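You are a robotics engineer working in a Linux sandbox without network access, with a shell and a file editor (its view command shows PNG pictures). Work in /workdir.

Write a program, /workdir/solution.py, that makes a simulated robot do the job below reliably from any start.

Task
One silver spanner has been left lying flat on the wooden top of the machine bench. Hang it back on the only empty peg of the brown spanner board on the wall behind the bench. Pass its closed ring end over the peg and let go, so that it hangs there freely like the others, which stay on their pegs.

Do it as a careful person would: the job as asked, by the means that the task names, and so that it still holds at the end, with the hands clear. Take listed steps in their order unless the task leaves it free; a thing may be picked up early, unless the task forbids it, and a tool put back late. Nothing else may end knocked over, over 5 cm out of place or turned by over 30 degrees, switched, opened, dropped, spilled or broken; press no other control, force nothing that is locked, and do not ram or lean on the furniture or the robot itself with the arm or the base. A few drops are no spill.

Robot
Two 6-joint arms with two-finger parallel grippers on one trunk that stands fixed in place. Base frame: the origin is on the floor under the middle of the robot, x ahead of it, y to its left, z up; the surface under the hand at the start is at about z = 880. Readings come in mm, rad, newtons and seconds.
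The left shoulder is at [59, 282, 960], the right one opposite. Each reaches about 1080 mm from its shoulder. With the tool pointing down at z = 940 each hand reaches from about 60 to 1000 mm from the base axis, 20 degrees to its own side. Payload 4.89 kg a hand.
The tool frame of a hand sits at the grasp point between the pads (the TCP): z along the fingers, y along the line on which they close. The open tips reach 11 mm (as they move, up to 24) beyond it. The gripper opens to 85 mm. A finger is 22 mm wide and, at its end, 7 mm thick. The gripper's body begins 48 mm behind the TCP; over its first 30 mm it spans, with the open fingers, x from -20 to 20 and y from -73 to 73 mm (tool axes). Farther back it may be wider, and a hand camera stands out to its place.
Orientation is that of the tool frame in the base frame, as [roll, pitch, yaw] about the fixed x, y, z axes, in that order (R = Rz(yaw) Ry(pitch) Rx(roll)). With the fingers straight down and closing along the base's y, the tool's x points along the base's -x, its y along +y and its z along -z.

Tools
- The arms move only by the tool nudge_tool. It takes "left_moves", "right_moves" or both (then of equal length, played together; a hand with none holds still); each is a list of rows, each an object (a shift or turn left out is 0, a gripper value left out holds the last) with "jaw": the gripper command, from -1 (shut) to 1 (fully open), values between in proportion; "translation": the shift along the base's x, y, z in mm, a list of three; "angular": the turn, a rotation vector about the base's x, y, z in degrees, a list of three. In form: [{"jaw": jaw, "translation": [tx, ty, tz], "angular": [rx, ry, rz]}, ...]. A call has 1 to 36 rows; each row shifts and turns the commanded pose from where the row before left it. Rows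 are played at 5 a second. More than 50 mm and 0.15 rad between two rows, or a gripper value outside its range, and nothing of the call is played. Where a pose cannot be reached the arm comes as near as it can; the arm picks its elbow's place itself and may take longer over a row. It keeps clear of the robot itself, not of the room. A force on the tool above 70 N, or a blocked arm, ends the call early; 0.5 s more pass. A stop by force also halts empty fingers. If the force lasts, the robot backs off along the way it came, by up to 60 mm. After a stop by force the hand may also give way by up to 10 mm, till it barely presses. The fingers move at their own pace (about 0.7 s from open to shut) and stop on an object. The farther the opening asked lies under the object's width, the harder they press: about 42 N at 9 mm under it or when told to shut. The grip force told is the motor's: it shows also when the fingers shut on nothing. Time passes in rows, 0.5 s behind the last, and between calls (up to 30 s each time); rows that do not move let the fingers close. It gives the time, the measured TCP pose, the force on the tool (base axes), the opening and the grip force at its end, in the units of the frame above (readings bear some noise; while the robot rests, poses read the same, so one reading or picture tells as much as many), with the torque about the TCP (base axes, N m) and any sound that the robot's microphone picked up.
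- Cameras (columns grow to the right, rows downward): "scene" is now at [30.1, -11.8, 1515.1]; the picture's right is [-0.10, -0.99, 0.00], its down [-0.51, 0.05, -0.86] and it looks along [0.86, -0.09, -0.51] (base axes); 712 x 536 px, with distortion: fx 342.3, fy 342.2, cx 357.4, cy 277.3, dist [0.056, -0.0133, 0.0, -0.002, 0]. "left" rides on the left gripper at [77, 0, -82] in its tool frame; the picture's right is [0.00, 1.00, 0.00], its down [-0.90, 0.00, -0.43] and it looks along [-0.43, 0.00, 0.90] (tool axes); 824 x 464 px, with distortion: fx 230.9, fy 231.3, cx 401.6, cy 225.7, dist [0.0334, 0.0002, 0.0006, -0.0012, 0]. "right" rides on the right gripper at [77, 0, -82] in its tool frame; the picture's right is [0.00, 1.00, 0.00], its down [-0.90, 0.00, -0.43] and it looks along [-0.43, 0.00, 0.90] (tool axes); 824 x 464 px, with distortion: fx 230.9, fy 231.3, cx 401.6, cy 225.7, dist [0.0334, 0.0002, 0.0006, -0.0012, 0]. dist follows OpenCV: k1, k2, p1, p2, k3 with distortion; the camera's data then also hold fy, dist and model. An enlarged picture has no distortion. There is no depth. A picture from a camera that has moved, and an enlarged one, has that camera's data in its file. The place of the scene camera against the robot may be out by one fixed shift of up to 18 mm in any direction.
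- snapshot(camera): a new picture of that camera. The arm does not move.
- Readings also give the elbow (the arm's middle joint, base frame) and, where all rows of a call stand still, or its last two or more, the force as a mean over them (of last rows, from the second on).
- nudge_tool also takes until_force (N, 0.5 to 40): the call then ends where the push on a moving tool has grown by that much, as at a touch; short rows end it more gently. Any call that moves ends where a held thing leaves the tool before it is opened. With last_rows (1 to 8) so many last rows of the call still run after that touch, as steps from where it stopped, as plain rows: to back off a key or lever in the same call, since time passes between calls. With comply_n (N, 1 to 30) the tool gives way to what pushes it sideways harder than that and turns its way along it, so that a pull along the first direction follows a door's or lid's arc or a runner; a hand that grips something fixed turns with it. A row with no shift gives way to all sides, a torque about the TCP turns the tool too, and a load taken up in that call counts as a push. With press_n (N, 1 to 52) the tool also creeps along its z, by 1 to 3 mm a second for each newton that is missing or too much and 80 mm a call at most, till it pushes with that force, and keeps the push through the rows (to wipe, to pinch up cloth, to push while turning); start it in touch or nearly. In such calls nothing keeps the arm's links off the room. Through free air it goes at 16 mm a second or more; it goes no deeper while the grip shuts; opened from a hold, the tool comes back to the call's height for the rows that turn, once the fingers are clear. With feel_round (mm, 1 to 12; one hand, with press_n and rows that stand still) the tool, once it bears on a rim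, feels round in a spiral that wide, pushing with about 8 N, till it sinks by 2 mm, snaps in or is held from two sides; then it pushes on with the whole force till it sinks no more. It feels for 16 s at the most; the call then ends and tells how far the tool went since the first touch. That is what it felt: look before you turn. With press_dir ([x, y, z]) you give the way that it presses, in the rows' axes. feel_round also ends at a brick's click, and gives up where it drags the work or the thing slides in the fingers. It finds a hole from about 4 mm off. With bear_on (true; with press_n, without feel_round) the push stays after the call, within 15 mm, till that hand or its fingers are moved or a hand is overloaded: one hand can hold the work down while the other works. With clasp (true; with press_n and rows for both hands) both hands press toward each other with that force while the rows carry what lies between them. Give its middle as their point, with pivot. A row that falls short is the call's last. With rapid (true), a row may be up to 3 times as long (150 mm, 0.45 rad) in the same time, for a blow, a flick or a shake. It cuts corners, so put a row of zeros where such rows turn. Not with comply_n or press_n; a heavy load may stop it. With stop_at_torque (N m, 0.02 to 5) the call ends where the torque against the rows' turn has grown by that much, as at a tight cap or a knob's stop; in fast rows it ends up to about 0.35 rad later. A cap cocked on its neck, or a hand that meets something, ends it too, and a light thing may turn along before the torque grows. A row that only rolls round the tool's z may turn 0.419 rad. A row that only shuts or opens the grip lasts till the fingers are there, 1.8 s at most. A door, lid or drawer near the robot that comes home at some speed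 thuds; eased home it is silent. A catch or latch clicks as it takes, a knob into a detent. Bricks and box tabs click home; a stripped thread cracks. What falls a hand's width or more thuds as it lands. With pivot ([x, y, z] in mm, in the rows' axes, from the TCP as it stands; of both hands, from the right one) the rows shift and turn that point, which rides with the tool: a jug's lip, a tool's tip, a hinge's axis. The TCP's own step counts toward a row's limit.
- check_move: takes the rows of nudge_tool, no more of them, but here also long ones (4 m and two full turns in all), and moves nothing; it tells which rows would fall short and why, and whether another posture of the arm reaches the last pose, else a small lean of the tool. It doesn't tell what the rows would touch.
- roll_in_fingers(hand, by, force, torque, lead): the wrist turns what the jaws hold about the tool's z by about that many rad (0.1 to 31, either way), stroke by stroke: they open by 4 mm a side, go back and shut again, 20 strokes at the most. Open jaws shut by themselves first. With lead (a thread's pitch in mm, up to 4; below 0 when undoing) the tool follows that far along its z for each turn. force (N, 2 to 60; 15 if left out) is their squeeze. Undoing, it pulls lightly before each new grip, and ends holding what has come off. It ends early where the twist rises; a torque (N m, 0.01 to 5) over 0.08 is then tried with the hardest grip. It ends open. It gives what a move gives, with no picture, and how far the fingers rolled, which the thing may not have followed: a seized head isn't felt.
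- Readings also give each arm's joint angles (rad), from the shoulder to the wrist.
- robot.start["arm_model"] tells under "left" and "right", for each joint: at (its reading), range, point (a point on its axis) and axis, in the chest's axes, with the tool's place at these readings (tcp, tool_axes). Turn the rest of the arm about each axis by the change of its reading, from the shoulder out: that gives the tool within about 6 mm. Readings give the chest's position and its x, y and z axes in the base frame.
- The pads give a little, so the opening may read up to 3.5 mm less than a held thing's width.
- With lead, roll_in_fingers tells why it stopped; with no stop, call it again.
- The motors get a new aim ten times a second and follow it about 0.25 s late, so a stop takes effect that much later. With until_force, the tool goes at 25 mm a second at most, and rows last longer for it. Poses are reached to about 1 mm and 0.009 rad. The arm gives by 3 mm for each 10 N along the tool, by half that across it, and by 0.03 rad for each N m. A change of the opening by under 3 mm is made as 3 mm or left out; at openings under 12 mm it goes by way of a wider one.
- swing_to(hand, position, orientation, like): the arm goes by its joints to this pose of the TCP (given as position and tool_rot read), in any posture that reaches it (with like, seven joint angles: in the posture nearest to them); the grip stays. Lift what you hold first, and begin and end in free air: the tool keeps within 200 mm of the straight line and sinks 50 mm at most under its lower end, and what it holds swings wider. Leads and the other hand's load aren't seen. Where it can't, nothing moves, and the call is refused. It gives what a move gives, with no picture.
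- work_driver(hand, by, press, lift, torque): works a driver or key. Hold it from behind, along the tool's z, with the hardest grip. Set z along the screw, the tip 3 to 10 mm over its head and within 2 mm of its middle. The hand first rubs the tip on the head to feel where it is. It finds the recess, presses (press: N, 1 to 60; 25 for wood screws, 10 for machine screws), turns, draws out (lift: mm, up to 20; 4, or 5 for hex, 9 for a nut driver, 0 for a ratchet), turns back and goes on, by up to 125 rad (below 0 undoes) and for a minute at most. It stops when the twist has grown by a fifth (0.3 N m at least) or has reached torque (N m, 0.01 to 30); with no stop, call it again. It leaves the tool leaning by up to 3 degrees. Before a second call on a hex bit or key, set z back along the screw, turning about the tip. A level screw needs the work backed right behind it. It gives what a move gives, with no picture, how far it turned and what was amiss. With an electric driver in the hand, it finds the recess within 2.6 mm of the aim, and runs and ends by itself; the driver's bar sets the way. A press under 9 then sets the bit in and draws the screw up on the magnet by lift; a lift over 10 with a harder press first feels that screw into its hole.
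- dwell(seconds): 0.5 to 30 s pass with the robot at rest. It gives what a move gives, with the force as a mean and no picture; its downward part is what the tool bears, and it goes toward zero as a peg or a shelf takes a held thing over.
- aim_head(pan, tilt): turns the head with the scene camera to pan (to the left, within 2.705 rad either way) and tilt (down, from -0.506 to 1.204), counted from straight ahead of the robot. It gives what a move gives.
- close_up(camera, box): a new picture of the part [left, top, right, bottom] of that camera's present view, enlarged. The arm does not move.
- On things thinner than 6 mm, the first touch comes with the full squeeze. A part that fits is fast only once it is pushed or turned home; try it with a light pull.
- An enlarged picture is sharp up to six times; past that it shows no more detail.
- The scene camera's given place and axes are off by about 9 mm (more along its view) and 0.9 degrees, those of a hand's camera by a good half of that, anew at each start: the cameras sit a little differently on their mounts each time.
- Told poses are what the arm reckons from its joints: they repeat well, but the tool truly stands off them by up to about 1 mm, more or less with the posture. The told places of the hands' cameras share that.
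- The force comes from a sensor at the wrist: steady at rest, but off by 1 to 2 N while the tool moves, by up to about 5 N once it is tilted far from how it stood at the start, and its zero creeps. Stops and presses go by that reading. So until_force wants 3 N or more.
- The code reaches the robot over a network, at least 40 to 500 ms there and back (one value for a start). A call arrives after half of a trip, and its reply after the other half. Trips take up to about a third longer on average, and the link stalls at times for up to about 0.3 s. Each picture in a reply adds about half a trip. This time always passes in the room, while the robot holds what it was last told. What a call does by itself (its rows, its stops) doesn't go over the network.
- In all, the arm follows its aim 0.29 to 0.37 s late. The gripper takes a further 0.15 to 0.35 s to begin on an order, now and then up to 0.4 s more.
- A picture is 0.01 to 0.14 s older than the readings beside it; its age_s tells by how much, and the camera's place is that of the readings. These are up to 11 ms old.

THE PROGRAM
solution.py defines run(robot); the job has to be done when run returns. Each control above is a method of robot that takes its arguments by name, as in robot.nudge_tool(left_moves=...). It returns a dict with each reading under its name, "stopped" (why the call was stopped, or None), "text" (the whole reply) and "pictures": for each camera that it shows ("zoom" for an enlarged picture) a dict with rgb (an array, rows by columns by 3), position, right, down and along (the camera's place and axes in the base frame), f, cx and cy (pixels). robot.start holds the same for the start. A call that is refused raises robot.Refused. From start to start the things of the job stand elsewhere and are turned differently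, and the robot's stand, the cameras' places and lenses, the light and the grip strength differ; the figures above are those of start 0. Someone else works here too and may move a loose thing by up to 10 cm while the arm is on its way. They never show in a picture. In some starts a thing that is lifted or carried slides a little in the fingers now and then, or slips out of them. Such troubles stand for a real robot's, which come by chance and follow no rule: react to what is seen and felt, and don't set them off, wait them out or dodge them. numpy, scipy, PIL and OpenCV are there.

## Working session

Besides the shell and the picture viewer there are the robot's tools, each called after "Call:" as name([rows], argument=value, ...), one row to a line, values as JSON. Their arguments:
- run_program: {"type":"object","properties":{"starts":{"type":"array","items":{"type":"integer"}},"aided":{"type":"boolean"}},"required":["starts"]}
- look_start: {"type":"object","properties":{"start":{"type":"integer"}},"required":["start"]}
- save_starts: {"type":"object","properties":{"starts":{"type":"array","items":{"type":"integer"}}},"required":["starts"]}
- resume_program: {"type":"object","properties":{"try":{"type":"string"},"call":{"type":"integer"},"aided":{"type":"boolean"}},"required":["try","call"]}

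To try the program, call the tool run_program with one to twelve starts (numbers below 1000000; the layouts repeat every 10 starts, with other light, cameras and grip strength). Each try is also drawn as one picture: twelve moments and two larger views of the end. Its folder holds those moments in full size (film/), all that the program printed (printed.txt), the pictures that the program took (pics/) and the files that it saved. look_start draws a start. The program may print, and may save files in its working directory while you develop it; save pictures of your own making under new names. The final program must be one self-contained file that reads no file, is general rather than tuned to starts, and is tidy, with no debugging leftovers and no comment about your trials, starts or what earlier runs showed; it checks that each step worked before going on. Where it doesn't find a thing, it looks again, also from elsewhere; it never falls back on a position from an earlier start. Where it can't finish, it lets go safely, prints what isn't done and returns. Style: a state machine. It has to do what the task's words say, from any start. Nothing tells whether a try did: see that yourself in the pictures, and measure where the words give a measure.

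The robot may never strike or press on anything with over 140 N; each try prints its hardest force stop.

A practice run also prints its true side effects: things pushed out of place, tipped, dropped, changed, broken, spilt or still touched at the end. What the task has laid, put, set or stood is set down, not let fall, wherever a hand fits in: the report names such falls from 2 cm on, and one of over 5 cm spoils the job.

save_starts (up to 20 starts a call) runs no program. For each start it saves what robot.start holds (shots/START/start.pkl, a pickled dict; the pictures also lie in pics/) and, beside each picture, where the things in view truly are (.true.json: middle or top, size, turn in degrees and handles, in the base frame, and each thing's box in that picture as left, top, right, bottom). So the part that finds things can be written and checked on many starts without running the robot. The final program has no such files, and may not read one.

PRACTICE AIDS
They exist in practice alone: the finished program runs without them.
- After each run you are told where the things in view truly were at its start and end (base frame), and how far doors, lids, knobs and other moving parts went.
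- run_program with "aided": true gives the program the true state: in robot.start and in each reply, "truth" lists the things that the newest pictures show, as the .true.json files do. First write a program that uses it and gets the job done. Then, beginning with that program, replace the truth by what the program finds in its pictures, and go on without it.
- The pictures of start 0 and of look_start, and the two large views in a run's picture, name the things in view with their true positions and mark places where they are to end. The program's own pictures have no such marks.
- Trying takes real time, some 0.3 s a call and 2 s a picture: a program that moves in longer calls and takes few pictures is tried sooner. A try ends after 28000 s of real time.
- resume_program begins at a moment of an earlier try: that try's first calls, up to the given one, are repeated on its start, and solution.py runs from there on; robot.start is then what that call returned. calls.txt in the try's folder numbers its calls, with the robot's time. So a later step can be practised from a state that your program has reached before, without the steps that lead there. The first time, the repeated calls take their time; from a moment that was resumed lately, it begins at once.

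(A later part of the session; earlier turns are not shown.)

Call:
run_program(starts=[110,111,112,113,114,115,116,117,118,119])

```text
start 110: the program ran to its end; ended at 179 s after 71 calls; force stops 0; side effects: none; picture: runs/026_start110/film.png
truly, at the start (base frame, mm): spanner middle [331.0, -11.0, 883.0], turned 33.0 degrees; seventh spanner peg top [963.0, -65.0, 1547.0], turned -90.0 degrees; arbor press ram middle [490.0, 130.0, 1175.0], slid to 0.0 (shut 0.0, open 78.0); ultrasonic bath lid middle [538.0, -350.0, 1078.0], turned to -0.0 degrees (shut 0.0, open 100.0); arbor press lever middle [612.0, 62.0, 1342.0], turned to 0.0 degrees (shut 0.0, open 124.0); ultrasonic start button middle [432.0, -360.0, 935.0], slid to -0.0 (shut 0.0, open 5.0); ultrasonic timer dial middle [429.0, -295.0, 920.0], turned to -0.0 degrees (shut 0.0, open 60.0); ultrasonic bath switch middle [424.0, -230.0, 919.0], turned to -25.0 degrees (shut -25.0, open 25.0); drill quill middle [510.0, 630.0, 1253.0], slid to -0.0 (shut 0.0, open 70.0); drill guard middle [445.0, 630.0, 1215.0], turned to 0.0 degrees (shut 0.0, open 110.0); cream case bearing middle [598.0, -70.0, 958.0], slid to 0.0 (shut 0.0, open 10.0); drilled mounting plate middle [480.0, 430.0, 886.0], turned 78.0 degrees; crankcase half middle [598.0, -70.0, 917.0], turned 90.0 degrees; greasy bearing middle [350.0, -450.0, 885.0], turned 90.0 degrees; shop rag middle [728.0, 392.0, 881.0], its own corners [[827.0, 288.0, 881.0], [833.0, 486.0, 881.0], [634.0, 492.0, 881.0], [628.0, 295.0, 881.0]], 100% lying open
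truly, at the end (base frame, mm): spanner middle [961.0, -65.0, 1455.0], turned -83.0 degrees; seventh spanner peg top [963.0, -65.0, 1547.0], turned -90.0 degrees; arbor press ram middle [490.0, 130.0, 1175.0], slid to 0.0 (shut 0.0, open 78.0); ultrasonic bath lid middle [538.0, -350.0, 1078.0], turned to -0.0 degrees (shut 0.0, open 100.0); arbor press lever middle [612.0, 62.0, 1342.0], turned to 0.0 degrees (shut 0.0, open 124.0); ultrasonic start button middle [432.0, -360.0, 935.0], slid to -0.0 (shut 0.0, open 5.0); ultrasonic timer dial middle [429.0, -295.0, 920.0], turned to -0.0 degrees (shut 0.0, open 60.0); ultrasonic bath switch middle [424.0, -230.0, 919.0], turned to -25.0 degrees (shut -25.0, open 25.0); drill quill middle [510.0, 630.0, 1253.0], slid to -0.0 (shut 0.0, open 70.0); drill guard middle [445.0, 630.0, 1215.0], turned to 0.0 degrees (shut 0.0, open 110.0); cream case bearing middle [598.0, -70.0, 958.0], slid to 0.0 (shut 0.0, open 10.0); drilled mounting plate middle [480.0, 430.0, 886.0], turned 78.0 degrees; crankcase half middle [598.0, -70.0, 917.0], turned 90.0 degrees; greasy bearing middle [350.0, -450.0, 885.0], turned 90.0 degrees; shop rag middle [728.0, 392.0, 881.0], its own corners [[827.0, 288.0, 881.0], [833.0, 486.0, 881.0], [634.0, 492.0, 881.0], [628.0, 295.0, 881.0]], 100% lying open
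truly, parts that move: arbor press ram slides from 0 (shut) to 78 (open) mm: 0 at the start, 0 to 0 on the way, 0 at the end; ultrasonic bath lid turns from 0 (shut) to 100 (open) degrees: -0 at the start, -0 to -0 on the way, -0 at the end; arbor press lever turns from 0 (shut) to 124 (open) degrees: 0 at the start, 0 to 0 on the way, 0 at the end; ultrasonic start button slides from 0 (shut) to 5 (open) mm: -0 at the start, -0 to -0 on the way, -0 at the end; ultrasonic timer dial turns from 0 (shut) to 60 (open) degrees: -0 at the start, -0 to -0 on the way, -0 at the end; ultrasonic bath switch turns from -25 (shut) to 25 (open) degrees: -25 at the start, -25 to -25 on the way, -25 at the end; drill quill slides from 0 (shut) to 70 (open) mm: -0 at the start, -0 to -0 on the way, -0 at the end; drill guard turns from 0 (shut) to 110 (open) degrees: 0 at the start, 0 to 0 on the way, 0 at the end
Done: the spanner hangs on its peg.

start 111: the program ran to its end; ended at 161 s after 59 calls; force stops 0; side effects: none; picture: runs/026_start111/film.png
truly, at the start (base frame, mm): spanner middle [391.0, -50.0, 883.0], turned 90.0 degrees; seventh spanner peg top [963.0, -115.0, 1547.0], turned -90.0 degrees; ultrasonic bath lid middle [538.0, -400.0, 1078.0], turned to -0.0 degrees (shut 0.0, open 100.0); arbor press ram middle [490.0, 80.0, 1175.0], slid to 0.0 (shut 0.0, open 78.0); drill quill middle [510.0, 580.0, 1253.0], slid to -0.0 (shut 0.0, open 70.0); drill guard middle [445.0, 580.0, 1215.0], turned to 0.0 degrees (shut 0.0, open 110.0); arbor press lever middle [612.0, 12.0, 1342.0], turned to 0.0 degrees (shut 0.0, open 124.0); ultrasonic bath switch middle [424.0, -280.0, 919.0], turned to -25.0 degrees (shut -25.0, open 25.0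); cream case bearing middle [447.0, -120.0, 958.0], slid to 0.0 (shut 0.0, open 10.0); ultrasonic timer dial middle [429.0, -345.0, 920.0], turned to -0.0 degrees (shut 0.0, open 60.0); ultrasonic start button middle [432.0, -410.0, 935.0], slid to -0.0 (shut 0.0, open 5.0); drilled mounting plate middle [480.0, 380.0, 886.0], turned 78.0 degrees; crankcase half middle [447.0, -120.0, 917.0], turned 90.0 degrees; shop rag middle [728.0, 342.0, 881.0], its own corners [[827.0, 238.0, 881.0], [833.0, 436.0, 881.0], [634.0, 442.0, 881.0], [628.0, 245.0, 881.0]], 100% lying open; greasy bearing middle [350.0, -500.0, 885.0], turned 90.0 degrees
truly, at the end (base frame, mm): spanner middle [959.0, -115.0, 1455.0], turned -88.0 degrees; seventh spanner peg top [963.0, -115.0, 1547.0], turned -90.0 degrees; ultrasonic bath lid middle [538.0, -400.0, 1078.0], turned to -0.0 degrees (shut 0.0, open 100.0); arbor press ram middle [490.0, 80.0, 1175.0], slid to 0.0 (shut 0.0, open 78.0); drill quill middle [510.0, 580.0, 1253.0], slid to -0.0 (shut 0.0, open 70.0); drill guard middle [445.0, 580.0, 1215.0], turned to 0.0 degrees (shut 0.0, open 110.0); arbor press lever middle [612.0, 12.0, 1342.0], turned to 0.0 degrees (shut 0.0, open 124.0); cream case bearing middle [447.0, -120.0, 958.0], slid to 0.0 (shut 0.0, open 10.0); ultrasonic bath switch middle [424.0, -280.0, 919.0], turned to -25.0 degrees (shut -25.0, open 25.0); ultrasonic timer dial middle [429.0, -345.0, 920.0], turned to -0.0 degrees (shut 0.0, open 60.0); ultrasonic start button middle [432.0, -410.0, 935.0], slid to -0.0 (shut 0.0, open 5.0); drilled mounting plate middle [480.0, 380.0, 886.0], turned 78.0 degrees; crankcase half middle [447.0, -120.0, 917.0], turned 90.0 degrees; shop rag middle [728.0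, 342.0, 881.0], its own corners [[827.0, 238.0, 881.0], [833.0, 436.0, 881.0], [634.0, 442.0, 881.0], [628.0, 245.0, 881.0]], 100% lying open; greasy bearing middle [350.0, -500.0, 885.0], turned 90.0 degrees
truly, parts that move: ultrasonic bath lid turns from 0 (shut) to 100 (open) degrees: -0 at the start, -0 to -0 on the way, -0 at the end; arbor press ram slides from 0 (shut) to 78 (open) mm: 0 at the start, 0 to 0 on the way, 0 at the end; drill quill slides from 0 (shut) to 70 (open) mm: -0 at the start, -0 to -0 on the way, -0 at the end; drill guard turns from 0 (shut) to 110 (open) degrees: 0 at the start, 0 to 0 on the way, 0 at the end; arbor press lever turns from 0 (shut) to 124 (open) degrees: 0 at the start, 0 to 0 on the way, 0 at the end; ultrasonic bath switch turns from -25 (shut) to 25 (open) degrees: -25 at the start, -25 to -25 on the way, -25 at the end; cream case bearing slides from 0 (shut) to 10 (open) mm: 0 at the start, 0 to 0 on the way, 0 at the end; ultrasonic timer dial turns from 0 (shut) to 60 (open) degrees: -0 at the start, -0 to -0 on the way, -0 at the end
Done: the spanner hangs on its peg.

start 112: the program ran to its end; ended at 164 s after 58 calls; force stops 0; side effects: none; picture: runs/026_start112/film.png
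truly, at the start (base frame, mm): spanner middle [368.0, -50.0, 883.0], turned 90.0 degrees; seventh spanner peg top [963.0, -115.0, 1547.0], turned -90.0 degrees; ultrasonic bath lid middle [538.0, -400.0, 1078.0], turned to -0.0 degrees (shut 0.0, open 100.0); arbor press ram middle [490.0, 80.0, 1175.0], slid to 0.0 (shut 0.0, open 78.0); drill quill middle [510.0, 580.0, 1253.0], slid to -0.0 (shut 0.0, open 70.0); drill guard middle [445.0, 580.0, 1215.0], turned to 0.0 degrees (shut 0.0, open 110.0); arbor press lever middle [612.0, 12.0, 1342.0], turned to 0.0 degrees (shut 0.0, open 124.0); ultrasonic bath switch middle [424.0, -280.0, 919.0], turned to -25.0 degrees (shut -25.0, open 25.0); drill feed lever middle [529.0, 495.0, 1475.0], turned to -0.0 degrees (shut 0.0, open 100.0); ultrasonic timer dial middle [429.0, -345.0, 920.0], turned to 0.0 degrees (shut 0.0, open 60.0); cream case bearing middle [424.0, -120.0, 958.0], slid to 0.0 (shut 0.0, open 10.0); ultrasonic start button middle [432.0, -410.0, 935.0], slid to -0.0 (shut 0.0, open 5.0); drilled mounting plate middle [480.0, 380.0, 886.0], turned 78.0 degrees; crankcase half middle [424.0, -120.0, 917.0], turned 90.0 degrees; shop rag middle [728.0, 342.0, 881.0], its own corners [[827.0, 238.0, 881.0], [833.0, 436.0, 881.0], [634.0, 442.0, 881.0], [628.0, 245.0, 881.0]], 100% lying open; greasy bearing middle [350.0, -500.0, 885.0], turned 90.0 degrees
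truly, at the end (base frame, mm): spanner middle [960.0, -115.0, 1455.0], turned -88.0 degrees; seventh spanner peg top [963.0, -115.0, 1547.0], turned -90.0 degrees; ultrasonic bath lid middle [538.0, -400.0, 1078.0], turned to -0.0 degrees (shut 0.0, open 100.0); arbor press ram middle [490.0, 80.0, 1175.0], slid to 0.0 (shut 0.0, open 78.0); drill quill middle [510.0, 580.0, 1253.0], slid to -0.0 (shut 0.0, open 70.0); drill guard middle [445.0, 580.0, 1215.0], turned to 0.0 degrees (shut 0.0, open 110.0); arbor press lever middle [612.0, 12.0, 1342.0], turned to 0.0 degrees (shut 0.0, open 124.0); ultrasonic bath switch middle [424.0, -280.0, 919.0], turned to -25.0 degrees (shut -25.0, open 25.0); drill feed lever middle [529.0, 495.0, 1475.0], turned to -0.0 degrees (shut 0.0, open 100.0); ultrasonic timer dial middle [429.0, -345.0, 920.0], turned to 0.0 degrees (shut 0.0, open 60.0); cream case bearing middle [424.0, -120.0, 958.0], slid to 0.0 (shut 0.0, open 10.0); ultrasonic start button middle [432.0, -410.0, 935.0], slid to -0.0 (shut 0.0, open 5.0); drilled mounting plate middle [480.0, 380.0, 886.0], turned 78.0 degrees; crankcase half middle [424.0, -120.0, 917.0], turned 90.0 degrees; shop rag middle [728.0, 342.0, 881.0], its own corners [[827.0, 238.0, 881.0], [833.0, 436.0, 881.0], [634.0, 442.0, 881.0], [628.0, 245.0, 881.0]], 100% lying open; greasy bearing middle [350.0, -500.0, 885.0], turned 90.0 degrees
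truly, parts that move: ultrasonic bath lid turns from 0 (shut) to 100 (open) degrees: -0 at the start, -0 to -0 on the way, -0 at the end; arbor press ram slides from 0 (shut) to 78 (open) mm: 0 at the start, 0 to 0 on the way, 0 at the end; drill quill slides from 0 (shut) to 70 (open) mm: -0 at the start, -0 to -0 on the way, -0 at the end; drill guard turns from 0 (shut) to 110 (open) degrees: 0 at the start, 0 to 0 on the way, 0 at the end; arbor press lever turns from 0 (shut) to 124 (open) degrees: 0 at the start, 0 to 0 on the way, 0 at the end; ultrasonic bath switch turns from -25 (shut) to 25 (open) degrees: -25 at the start, -25 to -25 on the way, -25 at the end; drill feed lever turns from 0 (shut) to 100 (open) degrees: -0 at the start, -0 to -0 on the way, -0 at the end; ultrasonic timer dial turns from 0 (shut) to 60 (open) degrees: 0 at the start, 0 to 0 on the way, 0 at the end
Done: the spanner hangs on its peg.

start 113: the program ran to its end; ended at 601 s after 214 calls; force stops 0; side effects: none; picture: runs/026_start113/film.png
truly, at the start (base frame, mm): spanner middle [373.0, 0.0, 883.0], turned 90.0 degrees; seventh spanner peg top [963.0, -65.0, 1547.0], turned -90.0 degrees; arbor press ram middle [490.0, 130.0, 1175.0], slid to 0.0 (shut 0.0, open 78.0); ultrasonic bath lid middle [538.0, -350.0, 1078.0], turned to -0.0 degrees (shut 0.0, open 100.0); arbor press lever middle [612.0, 62.0, 1342.0], turned to 0.0 degrees (shut 0.0, open 124.0); ultrasonic start button middle [432.0, -360.0, 935.0], slid to -0.0 (shut 0.0, open 5.0); ultrasonic timer dial middle [429.0, -295.0, 920.0], turned to -0.0 degrees (shut 0.0, open 60.0); ultrasonic bath switch middle [424.0, -230.0, 919.0], turned to -25.0 degrees (shut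 -25.0, open 25.0); drill quill middle [510.0, 630.0, 1253.0], slid to -0.0 (shut 0.0, open 70.0); cream case bearing middle [429.0, -70.0, 958.0], slid to 0.0 (shut 0.0, open 10.0); drill guard middle [445.0, 630.0, 1215.0], turned to 0.0 degrees (shut 0.0, open 110.0); drilled mounting plate middle [480.0, 430.0, 886.0], turned 78.0 degrees; crankcase half middle [429.0, -70.0, 917.0], turned 90.0 degrees; greasy bearing middle [350.0, -450.0, 885.0], turned 90.0 degrees; shop rag middle [728.0, 392.0, 881.0], its own corners [[827.0, 288.0, 881.0], [833.0, 486.0, 881.0], [634.0, 492.0, 881.0], [628.0, 295.0, 881.0]], 100% lying open
truly, at the end (base frame, mm): spanner middle [960.0, -65.0, 1455.0], turned -83.0 degrees; seventh spanner peg top [963.0, -65.0, 1547.0], turned -90.0 degrees; arbor press ram middle [490.0, 130.0, 1175.0], slid to 0.0 (shut 0.0, open 78.0); ultrasonic bath lid middle [538.0, -350.0, 1078.0], turned to -0.0 degrees (shut 0.0, open 100.0); arbor press lever middle [612.0, 62.0, 1342.0], turned to 0.0 degrees (shut 0.0, open 124.0); ultrasonic start button middle [432.0, -360.0, 935.0], slid to -0.0 (shut 0.0, open 5.0); ultrasonic timer dial middle [429.0, -295.0, 920.0], turned to -0.0 degrees (shut 0.0, open 60.0); ultrasonic bath switch middle [424.0, -230.0, 919.0], turned to -25.0 degrees (shut -25.0, open 25.0); drill quill middle [510.0, 630.0, 1253.0], slid to -0.0 (shut 0.0, open 70.0); drill guard middle [445.0, 630.0, 1215.0], turned to 0.0 degrees (shut 0.0, open 110.0); cream case bearing middle [429.0, -70.0, 958.0], slid to 0.0 (shut 0.0, open 10.0); drilled mounting plate middle [480.0, 430.0, 886.0], turned 78.0 degrees; crankcase half middle [429.0, -70.0, 917.0], turned 90.0 degrees; greasy bearing middle [350.0, -450.0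, 885.0], turned 90.0 degrees; shop rag middle [728.0, 392.0, 881.0], its own corners [[827.0, 288.0, 881.0], [833.0, 486.0, 881.0], [634.0, 492.0, 881.0], [628.0, 295.0, 881.0]], 100% lying open
truly, parts that move: arbor press ram slides from 0 (shut) to 78 (open) mm: 0 at the start, 0 to 0 on the way, 0 at the end; ultrasonic bath lid turns from 0 (shut) to 100 (open) degrees: -0 at the start, -0 to -0 on the way, -0 at the end; arbor press lever turns from 0 (shut) to 124 (open) degrees: 0 at the start, 0 to 0 on the way, 0 at the end; ultrasonic start button slides from 0 (shut) to 5 (open) mm: -0 at the start, -0 to -0 on the way, -0 at the end; ultrasonic timer dial turns from 0 (shut) to 60 (open) degrees: -0 at the start, -0 to -0 on the way, -0 at the end; ultrasonic bath switch turns from -25 (shut) to 25 (open) degrees: -25 at the start, -25 to -25 on the way, -25 at the end; drill quill slides from 0 (shut) to 70 (open) mm: -0 at the start, -0 to -0 on the way, -0 at the end; cream case bearing slides from 0 (shut) to 10 (open) mm: 0 at the start, 0 to 0 on the way, 0 at the end
Done: the spanner hangs on its peg.

start 114: the program ran to its end; ended at 155 s after 62 calls; force stops 0; side effects: none; picture: runs/026_start114/film.png
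truly, at the start (base frame, mm): spanner middle [389.0, -50.0, 883.0], turned 90.0 degrees; seventh spanner peg top [963.0, -115.0, 1547.0], turned -90.0 degrees; ultrasonic bath lid middle [538.0, -400.0, 1078.0], turned to -0.0 degrees (shut 0.0, open 100.0); arbor press ram middle [490.0, 80.0, 1175.0], slid to 0.0 (shut 0.0, open 78.0); drill quill middle [510.0, 580.0, 1253.0], slid to -0.0 (shut 0.0, open 70.0); drill guard middle [445.0, 580.0, 1215.0], turned to 0.0 degrees (shut 0.0, open 110.0); arbor press lever middle [612.0, 12.0, 1342.0], turned to 0.0 degrees (shut 0.0, open 124.0); ultrasonic bath switch middle [424.0, -280.0, 919.0], turned to -25.0 degrees (shut -25.0, open 25.0); cream case bearing middle [445.0, -120.0, 958.0], slid to 0.0 (shut 0.0, open 10.0); drill feed lever middle [529.0, 495.0, 1475.0], turned to -0.0 degrees (shut 0.0, open 100.0); ultrasonic timer dial middle [429.0, -345.0, 920.0], turned to 0.0 degrees (shut 0.0, open 60.0); ultrasonic start button middle [432.0, -410.0, 935.0], slid to -0.0 (shut 0.0, open 5.0); drilled mounting plate middle [480.0, 380.0, 886.0], turned 78.0 degrees; crankcase half middle [445.0, -120.0, 917.0], turned 90.0 degrees; shop rag middle [728.0, 342.0, 881.0], its own corners [[827.0, 238.0, 881.0], [833.0, 436.0, 881.0], [634.0, 442.0, 881.0], [628.0, 245.0, 881.0]], 100% lying open; greasy bearing middle [350.0, -500.0, 885.0], turned 90.0 degrees
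truly, at the end (base frame, mm): spanner middle [960.0, -115.0, 1455.0], turned -89.0 degrees; seventh spanner peg top [963.0, -115.0, 1547.0], turned -90.0 degrees; ultrasonic bath lid middle [538.0, -400.0, 1078.0], turned to -0.0 degrees (shut 0.0, open 100.0); arbor press ram middle [490.0, 80.0, 1175.0], slid to 0.0 (shut 0.0, open 78.0); drill quill middle [510.0, 580.0, 1253.0], slid to -0.0 (shut 0.0, open 70.0); drill guard middle [445.0, 580.0, 1215.0], turned to 0.0 degrees (shut 0.0, open 110.0); arbor press lever middle [612.0, 12.0, 1342.0], turned to 0.0 degrees (shut 0.0, open 124.0); ultrasonic bath switch middle [424.0, -280.0, 919.0], turned to -25.0 degrees (shut -25.0, open 25.0); cream case bearing middle [445.0, -120.0, 958.0], slid to 0.0 (shut 0.0, open 10.0); drill feed lever middle [529.0, 495.0, 1475.0], turned to -0.0 degrees (shut 0.0, open 100.0); ultrasonic timer dial middle [429.0, -345.0, 920.0], turned to 0.0 degrees (shut 0.0, open 60.0); ultrasonic start button middle [432.0, -410.0, 935.0], slid to -0.0 (shut 0.0, open 5.0); drilled mounting plate middle [480.0, 380.0, 886.0], turned 78.0 degrees; crankcase half middle [445.0, -120.0, 917.0], turned 90.0 degrees; shop rag middle [728.0, 342.0, 881.0], its own corners [[827.0, 238.0, 881.0], [833.0, 436.0, 881.0], [634.0, 442.0, 881.0], [628.0, 245.0, 881.0]], 100% lying open; greasy bearing middle [350.0, -500.0, 885.0], turned 90.0 degrees
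truly, parts that move: ultrasonic bath lid turns from 0 (shut) to 100 (open) degrees: -0 at the start, -0 to -0 on the way, -0 at the end; arbor press ram slides from 0 (shut) to 78 (open) mm: 0 at the start, 0 to 0 on the way, 0 at the end; drill quill slides from 0 (shut) to 70 (open) mm: -0 at the start, -0 to -0 on the way, -0 at the end; drill guard turns from 0 (shut) to 110 (open) degrees: 0 at the start, 0 to 0 on the way, 0 at the end; arbor press lever turns from 0 (shut) to 124 (open) degrees: 0 at the start, 0 to 0 on the way, 0 at the end; ultrasonic bath switch turns from -25 (shut) to 25 (open) degrees: -25 at the start, -25 to -25 on the way, -25 at the end; cream case bearing slides from 0 (shut) to 10 (open) mm: 0 at the start, 0 to 0 on the way, 0 at the end; drill feed lever turns from 0 (shut) to 100 (open) degrees: -0 at the start, -0 to -0 on the way, -0 at the end
Done: the spanner hangs on its peg.

start 115: the program ran to its end; ended at 145 s after 56 calls; force stops 0; side effects: none; picture: runs/026_start115/film.png
truly, at the start (base frame, mm): spanner middle [732.0, -378.0, 883.0], turned 45.0 degrees; seventh spanner peg top [953.0, -692.0, 1547.0], turned -135.0 degrees; arbor press ram middle [757.0, -219.0, 1175.0], slid to 0.0 (shut 0.0, open 78.0); arbor press lever middle [795.0, -354.0, 1342.0], turned to 0.0 degrees (shut 0.0, open 124.0); ultrasonic bath switch middle [456.0, -427.0, 919.0], turned to -25.0 degrees (shut -25.0, open 25.0); ultrasonic bath lid middle [451.0, -592.0, 1078.0], turned to -0.0 degrees (shut 0.0, open 100.0); ultrasonic timer dial middle [413.0, -477.0, 920.0], turned to -0.0 degrees (shut 0.0, open 60.0); cream case bearing middle [722.0, -467.0, 958.0], slid to 0.0 (shut 0.0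, open 10.0); ultrasonic start button middle [369.0, -524.0, 935.0], slid to -0.0 (shut 0.0, open 5.0); crankcase half middle [722.0, -467.0, 917.0], turned 45.0 degrees
truly, at the end (base frame, mm): spanner middle [951.0, -691.0, 1455.0], turned -132.0 degrees; seventh spanner peg top [953.0, -692.0, 1547.0], turned -135.0 degrees; arbor press ram middle [757.0, -219.0, 1175.0], slid to 0.0 (shut 0.0, open 78.0); arbor press lever middle [795.0, -354.0, 1342.0], turned to 0.0 degrees (shut 0.0, open 124.0); ultrasonic bath switch middle [456.0, -427.0, 919.0], turned to -25.0 degrees (shut -25.0, open 25.0); ultrasonic bath lid middle [451.0, -592.0, 1078.0], turned to -0.0 degrees (shut 0.0, open 100.0); ultrasonic timer dial middle [413.0, -477.0, 920.0], turned to -0.0 degrees (shut 0.0, open 60.0); cream case bearing middle [722.0, -467.0, 958.0], slid to 0.0 (shut 0.0, open 10.0); ultrasonic start button middle [369.0, -524.0, 935.0], slid to -0.0 (shut 0.0, open 5.0); crankcase half middle [722.0, -467.0, 917.0], turned 45.0 degrees
truly, parts that move: arbor press ram slides from 0 (shut) to 78 (open) mm: 0 at the start, 0 to 0 on the way, 0 at the end; arbor press lever turns from 0 (shut) to 124 (open) degrees: 0 at the start, 0 to 0 on the way, 0 at the end; ultrasonic bath switch turns from -25 (shut) to 25 (open) degrees: -25 at the start, -25 to -25 on the way, -25 at the end; ultrasonic bath lid turns from 0 (shut) to 100 (open) degrees: -0 at the start, -0 to -0 on the way, -0 at the end; ultrasonic timer dial turns from 0 (shut) to 60 (open) degrees: -0 at the start, -0 to -0 on the way, -0 at the end; cream case bearing slides from 0 (shut) to 10 (open) mm: 0 at the start, 0 to 0 on the way, 0 at the end; ultrasonic start button slides from 0 (shut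) to 5 (open) mm: -0 at the start, -0 to -0 on the way, -0 at the end; bearings drawer slides from 0 (shut) to 336 (open) mm: 0 at the start, 0 to 0 on the way, 0 at the end
Done: the spanner hangs on its peg.

start 116: the program ran to its end; ended at 273 s after 92 calls; force stops 0; side effects: none; picture: runs/026_start116/film.png
truly, at the start (base frame, mm): spanner middle [366.0, -62.0, 883.0], turned -74.0 degrees; seventh spanner peg top [963.0, -115.0, 1547.0], turned -90.0 degrees; ultrasonic bath lid middle [538.0, -400.0, 1078.0], turned to -0.0 degrees (shut 0.0, open 100.0); arbor press ram middle [490.0, 80.0, 1175.0], slid to 0.0 (shut 0.0, open 78.0); drill quill middle [510.0, 580.0, 1253.0], slid to -0.0 (shut 0.0, open 70.0); drill guard middle [445.0, 580.0, 1215.0], turned to 0.0 degrees (shut 0.0, open 110.0); arbor press lever middle [612.0, 12.0, 1342.0], turned to 0.0 degrees (shut 0.0, open 124.0); cream case bearing middle [557.0, -120.0, 958.0], slid to 0.0 (shut 0.0, open 10.0); ultrasonic bath switch middle [424.0, -280.0, 919.0], turned to -25.0 degrees (shut -25.0, open 25.0); ultrasonic timer dial middle [429.0, -345.0, 920.0], turned to 0.0 degrees (shut 0.0, open 60.0); ultrasonic start button middle [432.0, -410.0, 935.0], slid to -0.0 (shut 0.0, open 5.0); drilled mounting plate middle [480.0, 380.0, 886.0], turned 78.0 degrees; crankcase half middle [557.0, -120.0, 917.0], turned 90.0 degrees; shop rag middle [728.0, 342.0, 881.0], its own corners [[827.0, 238.0, 881.0], [833.0, 436.0, 881.0], [634.0, 442.0, 881.0], [628.0, 245.0, 881.0]], 100% lying open; greasy bearing middle [350.0, -500.0, 885.0], turned 90.0 degrees
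truly, at the end (base frame, mm): spanner middle [962.0, -116.0, 1455.0], turned -85.0 degrees; seventh spanner peg top [963.0, -115.0, 1547.0], turned -90.0 degrees; ultrasonic bath lid middle [538.0, -400.0, 1078.0], turned to -0.0 degrees (shut 0.0, open 100.0); arbor press ram middle [490.0, 80.0, 1175.0], slid to 0.0 (shut 0.0, open 78.0); drill quill middle [510.0, 580.0, 1253.0], slid to -0.0 (shut 0.0, open 70.0); drill guard middle [445.0, 580.0, 1215.0], turned to 0.0 degrees (shut 0.0, open 110.0); arbor press lever middle [612.0, 12.0, 1342.0], turned to 0.0 degrees (shut 0.0, open 124.0); cream case bearing middle [557.0, -120.0, 958.0], slid to 0.0 (shut 0.0, open 10.0); ultrasonic bath switch middle [424.0, -280.0, 919.0], turned to -25.0 degrees (shut -25.0, open 25.0); ultrasonic timer dial middle [429.0, -345.0, 920.0], turned to 0.0 degrees (shut 0.0, open 60.0); ultrasonic start button middle [432.0, -410.0, 935.0], slid to -0.0 (shut 0.0, open 5.0); drilled mounting plate middle [480.0, 380.0, 886.0], turned 78.0 degrees; crankcase half middle [557.0, -120.0, 917.0], turned 90.0 degrees; shop rag middle [728.0, 342.0, 881.0], its own corners [[827.0, 238.0, 881.0], [833.0, 436.0, 881.0], [634.0, 442.0, 881.0], [628.0, 245.0, 881.0]], 100% lying open; greasy bearing middle [350.0, -500.0, 885.0], turned 90.0 degrees
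truly, parts that move: ultrasonic bath lid turns from 0 (shut) to 100 (open) degrees: -0 at the start, -0 to -0 on the way, -0 at the end; arbor press ram slides from 0 (shut) to 78 (open) mm: 0 at the start, 0 to 0 on the way, 0 at the end; drill quill slides from 0 (shut) to 70 (open) mm: -0 at the start, -0 to -0 on the way, -0 at the end; drill guard turns from 0 (shut) to 110 (open) degrees: 0 at the start, 0 to 0 on the way, 0 at the end; arbor press lever turns from 0 (shut) to 124 (open) degrees: 0 at the start, 0 to 0 on the way, 0 at the end; cream case bearing slides from 0 (shut) to 10 (open) mm: 0 at the start, 0 to 0 on the way, 0 at the end; ultrasonic bath switch turns from -25 (shut) to 25 (open) degrees: -25 at the start, -25 to -25 on the way, -25 at the end; ultrasonic timer dial turns from 0 (shut) to 60 (open) degrees: 0 at the start, 0 to 0 on the way, 0 at the end
Done: the spanner hangs on its peg.

start 117: the program ran to its end; ended at 289 s after 100 calls; force stops 0; side effects: none; picture: runs/026_start117/film.png
truly, at the start (base frame, mm): spanner middle [365.0, -50.0, 883.0], turned 90.0 degrees; seventh spanner peg top [963.0, -115.0, 1547.0], turned -90.0 degrees; ultrasonic bath lid middle [538.0, -400.0, 1078.0], turned to -0.0 degrees (shut 0.0, open 100.0); arbor press ram middle [490.0, 80.0, 1175.0], slid to 0.0 (shut 0.0, open 78.0); drill quill middle [510.0, 580.0, 1253.0], slid to -0.0 (shut 0.0, open 70.0); drill guard middle [445.0, 580.0, 1215.0], turned to 0.0 degrees (shut 0.0, open 110.0); arbor press lever middle [612.0, 12.0, 1342.0], turned to 0.0 degrees (shut 0.0, open 124.0); ultrasonic bath switch middle [424.0, -280.0, 919.0], turned to -25.0 degrees (shut -25.0, open 25.0); ultrasonic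 timer dial middle [429.0, -345.0, 920.0], turned to -0.0 degrees (shut 0.0, open 60.0); cream case bearing middle [421.0, -120.0, 958.0], slid to 0.0 (shut 0.0, open 10.0); ultrasonic start button middle [432.0, -410.0, 935.0], slid to -0.0 (shut 0.0, open 5.0); drilled mounting plate middle [480.0, 380.0, 886.0], turned 78.0 degrees; crankcase half middle [421.0, -120.0, 917.0], turned 90.0 degrees; shop rag middle [728.0, 342.0, 881.0], its own corners [[827.0, 238.0, 881.0], [833.0, 436.0, 881.0], [634.0, 442.0, 881.0], [628.0, 245.0, 881.0]], 100% lying open; greasy bearing middle [350.0, -500.0, 885.0], turned 90.0 degrees
truly, at the end (base frame, mm): spanner middle [960.0, -115.0, 1455.0], turned 89.0 degrees; seventh spanner peg top [963.0, -115.0, 1547.0], turned -90.0 degrees; ultrasonic bath lid middle [538.0, -400.0, 1078.0], turned to -0.0 degrees (shut 0.0, open 100.0); arbor press ram middle [490.0, 80.0, 1175.0], slid to 0.0 (shut 0.0, open 78.0); drill quill middle [510.0, 580.0, 1253.0], slid to -0.0 (shut 0.0, open 70.0); drill guard middle [445.0, 580.0, 1215.0], turned to 0.0 degrees (shut 0.0, open 110.0); arbor press lever middle [612.0, 12.0, 1342.0], turned to 0.0 degrees (shut 0.0, open 124.0); ultrasonic bath switch middle [424.0, -280.0, 919.0], turned to -25.0 degrees (shut -25.0, open 25.0); ultrasonic timer dial middle [429.0, -345.0, 920.0], turned to -0.0 degrees (shut 0.0, open 60.0); cream case bearing middle [421.0, -120.0, 958.0], slid to 0.0 (shut 0.0, open 10.0); ultrasonic start button middle [432.0, -410.0, 935.0], slid to -0.0 (shut 0.0, open 5.0); drilled mounting plate middle [480.0, 380.0, 886.0], turned 78.0 degrees; crankcase half middle [421.0, -120.0, 917.0], turned 90.0 degrees; shop rag middle [728.0, 342.0, 881.0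], its own corners [[827.0, 238.0, 881.0], [833.0, 436.0, 881.0], [634.0, 442.0, 881.0], [628.0, 245.0, 881.0]], 100% lying open; greasy bearing middle [350.0, -500.0, 885.0], turned 90.0 degrees
truly, parts that move: ultrasonic bath lid turns from 0 (shut) to 100 (open) degrees: -0 at the start, -0 to -0 on the way, -0 at the end; arbor press ram slides from 0 (shut) to 78 (open) mm: 0 at the start, 0 to 0 on the way, 0 at the end; drill quill slides from 0 (shut) to 70 (open) mm: -0 at the start, -0 to -0 on the way, -0 at the end; drill guard turns from 0 (shut) to 110 (open) degrees: 0 at the start, 0 to 0 on the way, 0 at the end; arbor press lever turns from 0 (shut) to 124 (open) degrees: 0 at the start, 0 to 0 on the way, 0 at the end; ultrasonic bath switch turns from -25 (shut) to 25 (open) degrees: -25 at the start, -25 to -25 on the way, -25 at the end; ultrasonic timer dial turns from 0 (shut) to 60 (open) degrees: -0 at the start, -0 to -0 on the way, -0 at the end; cream case bearing slides from 0 (shut) to 10 (open) mm: 0 at the start, 0 to 0 on the way, 0 at the end
Done: the spanner hangs on its peg.

start 118: the program ran to its end; ended at 172 s after 60 calls; force stops 0; side effects: none; picture: runs/026_start118/film.png
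truly, at the start (base frame, mm): spanner middle [493.0, -50.0, 883.0], turned 90.0 degrees; seventh spanner peg top [963.0, -115.0, 1547.0], turned -90.0 degrees; ultrasonic bath lid middle [538.0, -400.0, 1078.0], turned to -0.0 degrees (shut 0.0, open 100.0); arbor press ram middle [490.0, 80.0, 1175.0], slid to 0.0 (shut 0.0, open 78.0); drill quill middle [510.0, 580.0, 1253.0], slid to -0.0 (shut 0.0, open 70.0); drill guard middle [445.0, 580.0, 1215.0], turned to 0.0 degrees (shut 0.0, open 110.0); arbor press lever middle [612.0, 12.0, 1342.0], turned to 0.0 degrees (shut 0.0, open 124.0); cream case bearing middle [549.0, -120.0, 958.0], slid to 0.0 (shut 0.0, open 10.0); ultrasonic bath switch middle [424.0, -280.0, 919.0], turned to -25.0 degrees (shut -25.0, open 25.0); drill feed lever middle [529.0, 495.0, 1475.0], turned to -0.0 degrees (shut 0.0, open 100.0); ultrasonic timer dial middle [429.0, -345.0, 920.0], turned to -0.0 degrees (shut 0.0, open 60.0); ultrasonic start button middle [432.0, -410.0, 935.0], slid to -0.0 (shut 0.0, open 5.0); drilled mounting plate middle [480.0, 380.0, 886.0], turned 78.0 degrees; crankcase half middle [549.0, -120.0, 917.0], turned 90.0 degrees; shop rag middle [728.0, 342.0, 881.0], its own corners [[827.0, 238.0, 881.0], [833.0, 436.0, 881.0], [634.0, 442.0, 881.0], [628.0, 245.0, 881.0]], 100% lying open; greasy bearing middle [350.0, -500.0, 885.0], turned 90.0 degrees
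truly, at the end (base frame, mm): spanner middle [961.0, -115.0, 1455.0], turned -88.0 degrees; seventh spanner peg top [963.0, -115.0, 1547.0], turned -90.0 degrees; ultrasonic bath lid middle [538.0, -400.0, 1078.0], turned to -0.0 degrees (shut 0.0, open 100.0); arbor press ram middle [490.0, 80.0, 1175.0], slid to 0.0 (shut 0.0, open 78.0); drill quill middle [510.0, 580.0, 1253.0], slid to -0.0 (shut 0.0, open 70.0); drill guard middle [445.0, 580.0, 1215.0], turned to 0.0 degrees (shut 0.0, open 110.0); arbor press lever middle [612.0, 12.0, 1342.0], turned to 0.0 degrees (shut 0.0, open 124.0); cream case bearing middle [549.0, -120.0, 958.0], slid to 0.0 (shut 0.0, open 10.0); ultrasonic bath switch middle [424.0, -280.0, 919.0], turned to -25.0 degrees (shut -25.0, open 25.0); drill feed lever middle [529.0, 495.0, 1475.0], turned to -0.0 degrees (shut 0.0, open 100.0); ultrasonic timer dial middle [429.0, -345.0, 920.0], turned to -0.0 degrees (shut 0.0, open 60.0); ultrasonic start button middle [432.0, -410.0, 935.0], slid to -0.0 (shut 0.0, open 5.0); drilled mounting plate middle [480.0, 380.0, 886.0], turned 78.0 degrees; crankcase half middle [549.0, -120.0, 917.0], turned 90.0 degrees; shop rag middle [728.0, 342.0, 881.0], its own corners [[827.0, 238.0, 881.0], [833.0, 436.0, 881.0], [634.0, 442.0, 881.0], [628.0, 245.0, 881.0]], 100% lying open; greasy bearing middle [350.0, -500.0, 885.0], turned 90.0 degrees
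truly, parts that move: ultrasonic bath lid turns from 0 (shut) to 100 (open) degrees: -0 at the start, -0 to -0 on the way, -0 at the end; arbor press ram slides from 0 (shut) to 78 (open) mm: 0 at the start, 0 to 0 on the way, 0 at the end; drill quill slides from 0 (shut) to 70 (open) mm: -0 at the start, -0 to -0 on the way, -0 at the end; drill guard turns from 0 (shut) to 110 (open) degrees: 0 at the start, 0 to 0 on the way, 0 at the end; arbor press lever turns from 0 (shut) to 124 (open) degrees: 0 at the start, 0 to 0 on the way, 0 at the end; cream case bearing slides from 0 (shut) to 10 (open) mm: 0 at the start, 0 to 0 on the way, 0 at the end; ultrasonic bath switch turns from -25 (shut) to 25 (open) degrees: -25 at the start, -25 to -25 on the way, -25 at the end; drill feed lever turns from 0 (shut) to 100 (open) degrees: -0 at the start, -0 to -0 on the way, -0 at the end
Done: the spanner hangs on its peg.

start 119: the program ran to its end; ended at 175 s after 60 calls; force stops 0; side effects: none; picture: runs/026_start119/film.png
truly, at the start (base frame, mm): spanner middle [397.0, -63.0, 883.0], turned 76.0 degrees; seventh spanner peg top [963.0, -115.0, 1547.0], turned -90.0 degrees; ultrasonic bath lid middle [538.0, -400.0, 1078.0], turned to -0.0 degrees (shut 0.0, open 100.0); arbor press ram middle [490.0, 80.0, 1175.0], slid to 0.0 (shut 0.0, open 78.0); drill quill middle [510.0, 580.0, 1253.0], slid to -0.0 (shut 0.0, open 70.0); drill guard middle [445.0, 580.0, 1215.0], turned to 0.0 degrees (shut 0.0, open 110.0); arbor press lever middle [612.0, 12.0, 1342.0], turned to 0.0 degrees (shut 0.0, open 124.0); ultrasonic bath switch middle [424.0, -280.0, 919.0], turned to -25.0 degrees (shut -25.0, open 25.0); drill feed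 lever middle [529.0, 495.0, 1475.0], turned to -0.0 degrees (shut 0.0, open 100.0); ultrasonic timer dial middle [429.0, -345.0, 920.0], turned to -0.0 degrees (shut 0.0, open 60.0); cream case bearing middle [598.0, -120.0, 958.0], slid to 0.0 (shut 0.0, open 10.0); ultrasonic start button middle [432.0, -410.0, 935.0], slid to -0.0 (shut 0.0, open 5.0); drilled mounting plate middle [480.0, 380.0, 886.0], turned 78.0 degrees; crankcase half middle [598.0, -120.0, 917.0], turned 90.0 degrees; shop rag middle [728.0, 342.0, 881.0], its own corners [[827.0, 238.0, 881.0], [833.0, 436.0, 881.0], [634.0, 442.0, 881.0], [628.0, 245.0, 881.0]], 100% lying open; greasy bearing middle [350.0, -500.0, 885.0], turned 90.0 degrees
truly, at the end (base frame, mm): spanner middle [960.0, -114.0, 1455.0], turned -88.0 degrees; seventh spanner peg top [963.0, -115.0, 1547.0], turned -90.0 degrees; ultrasonic bath lid middle [538.0, -400.0, 1078.0], turned to -0.0 degrees (shut 0.0, open 100.0); arbor press ram middle [490.0, 80.0, 1175.0], slid to 0.0 (shut 0.0, open 78.0); drill quill middle [510.0, 580.0, 1253.0], slid to -0.0 (shut 0.0, open 70.0); drill guard middle [445.0, 580.0, 1215.0], turned to 0.0 degrees (shut 0.0, open 110.0); arbor press lever middle [612.0, 12.0, 1342.0], turned to 0.0 degrees (shut 0.0, open 124.0); ultrasonic bath switch middle [424.0, -280.0, 919.0], turned to -25.0 degrees (shut -25.0, open 25.0); drill feed lever middle [529.0, 495.0, 1475.0], turned to -0.0 degrees (shut 0.0, open 100.0); ultrasonic timer dial middle [429.0, -345.0, 920.0], turned to -0.0 degrees (shut 0.0, open 60.0); cream case bearing middle [598.0, -120.0, 958.0], slid to 0.0 (shut 0.0, open 10.0); ultrasonic start button middle [432.0, -410.0, 935.0], slid to -0.0 (shut 0.0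, open 5.0); drilled mounting plate middle [480.0, 380.0, 886.0], turned 78.0 degrees; crankcase half middle [598.0, -120.0, 917.0], turned 90.0 degrees; shop rag middle [728.0, 342.0, 881.0], its own corners [[827.0, 238.0, 881.0], [833.0, 436.0, 881.0], [634.0, 442.0, 881.0], [628.0, 245.0, 881.0]], 100% lying open; greasy bearing middle [350.0, -500.0, 885.0], turned 90.0 degrees
truly, parts that move: ultrasonic bath lid turns from 0 (shut) to 100 (open) degrees: -0 at the start, -0 to -0 on the way, -0 at the end; arbor press ram slides from 0 (shut) to 78 (open) mm: 0 at the start, 0 to 0 on the way, 0 at the end; drill quill slides from 0 (shut) to 70 (open) mm: -0 at the start, -0 to -0 on the way, -0 at the end; drill guard turns from 0 (shut) to 110 (open) degrees: 0 at the start, 0 to 0 on the way, 0 at the end; arbor press lever turns from 0 (shut) to 124 (open) degrees: 0 at the start, 0 to 0 on the way, 0 at the end; ultrasonic bath switch turns from -25 (shut) to 25 (open) degrees: -25 at the start, -25 to -25 on the way, -25 at the end; drill feed lever turns from 0 (shut) to 100 (open) degrees: -0 at the start, -0 to -0 on the way, -0 at the end; ultrasonic timer dial turns from 0 (shut) to 60 (open) degrees: -0 at the start, -0 to -0 on the way, -0 at the end
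Done: the spanner hangs on its peg.
```

```bash
cd /workdir; ls; wc -l main.py solution.py; cat tmp/show.sh; ls -d */ | head -50
```

```text
ba.py
kin.py
main.py
pics
runs
shots
solution.py
start0
tmp
util.py
  1426 main.py
  1480 solution.py
  2906 total
#!/bin/bash
for d in "$@"; do echo "== $d"; grep -v "come_down\|calibrate \|read_board \|meet\|-> None" /workdir/runs/$d/log.txt | sed 's/([0-9.]*s)//; s/  */ /g' | cut -c1-170; done
pics/
runs/
shots/
start0/
tmp/
```

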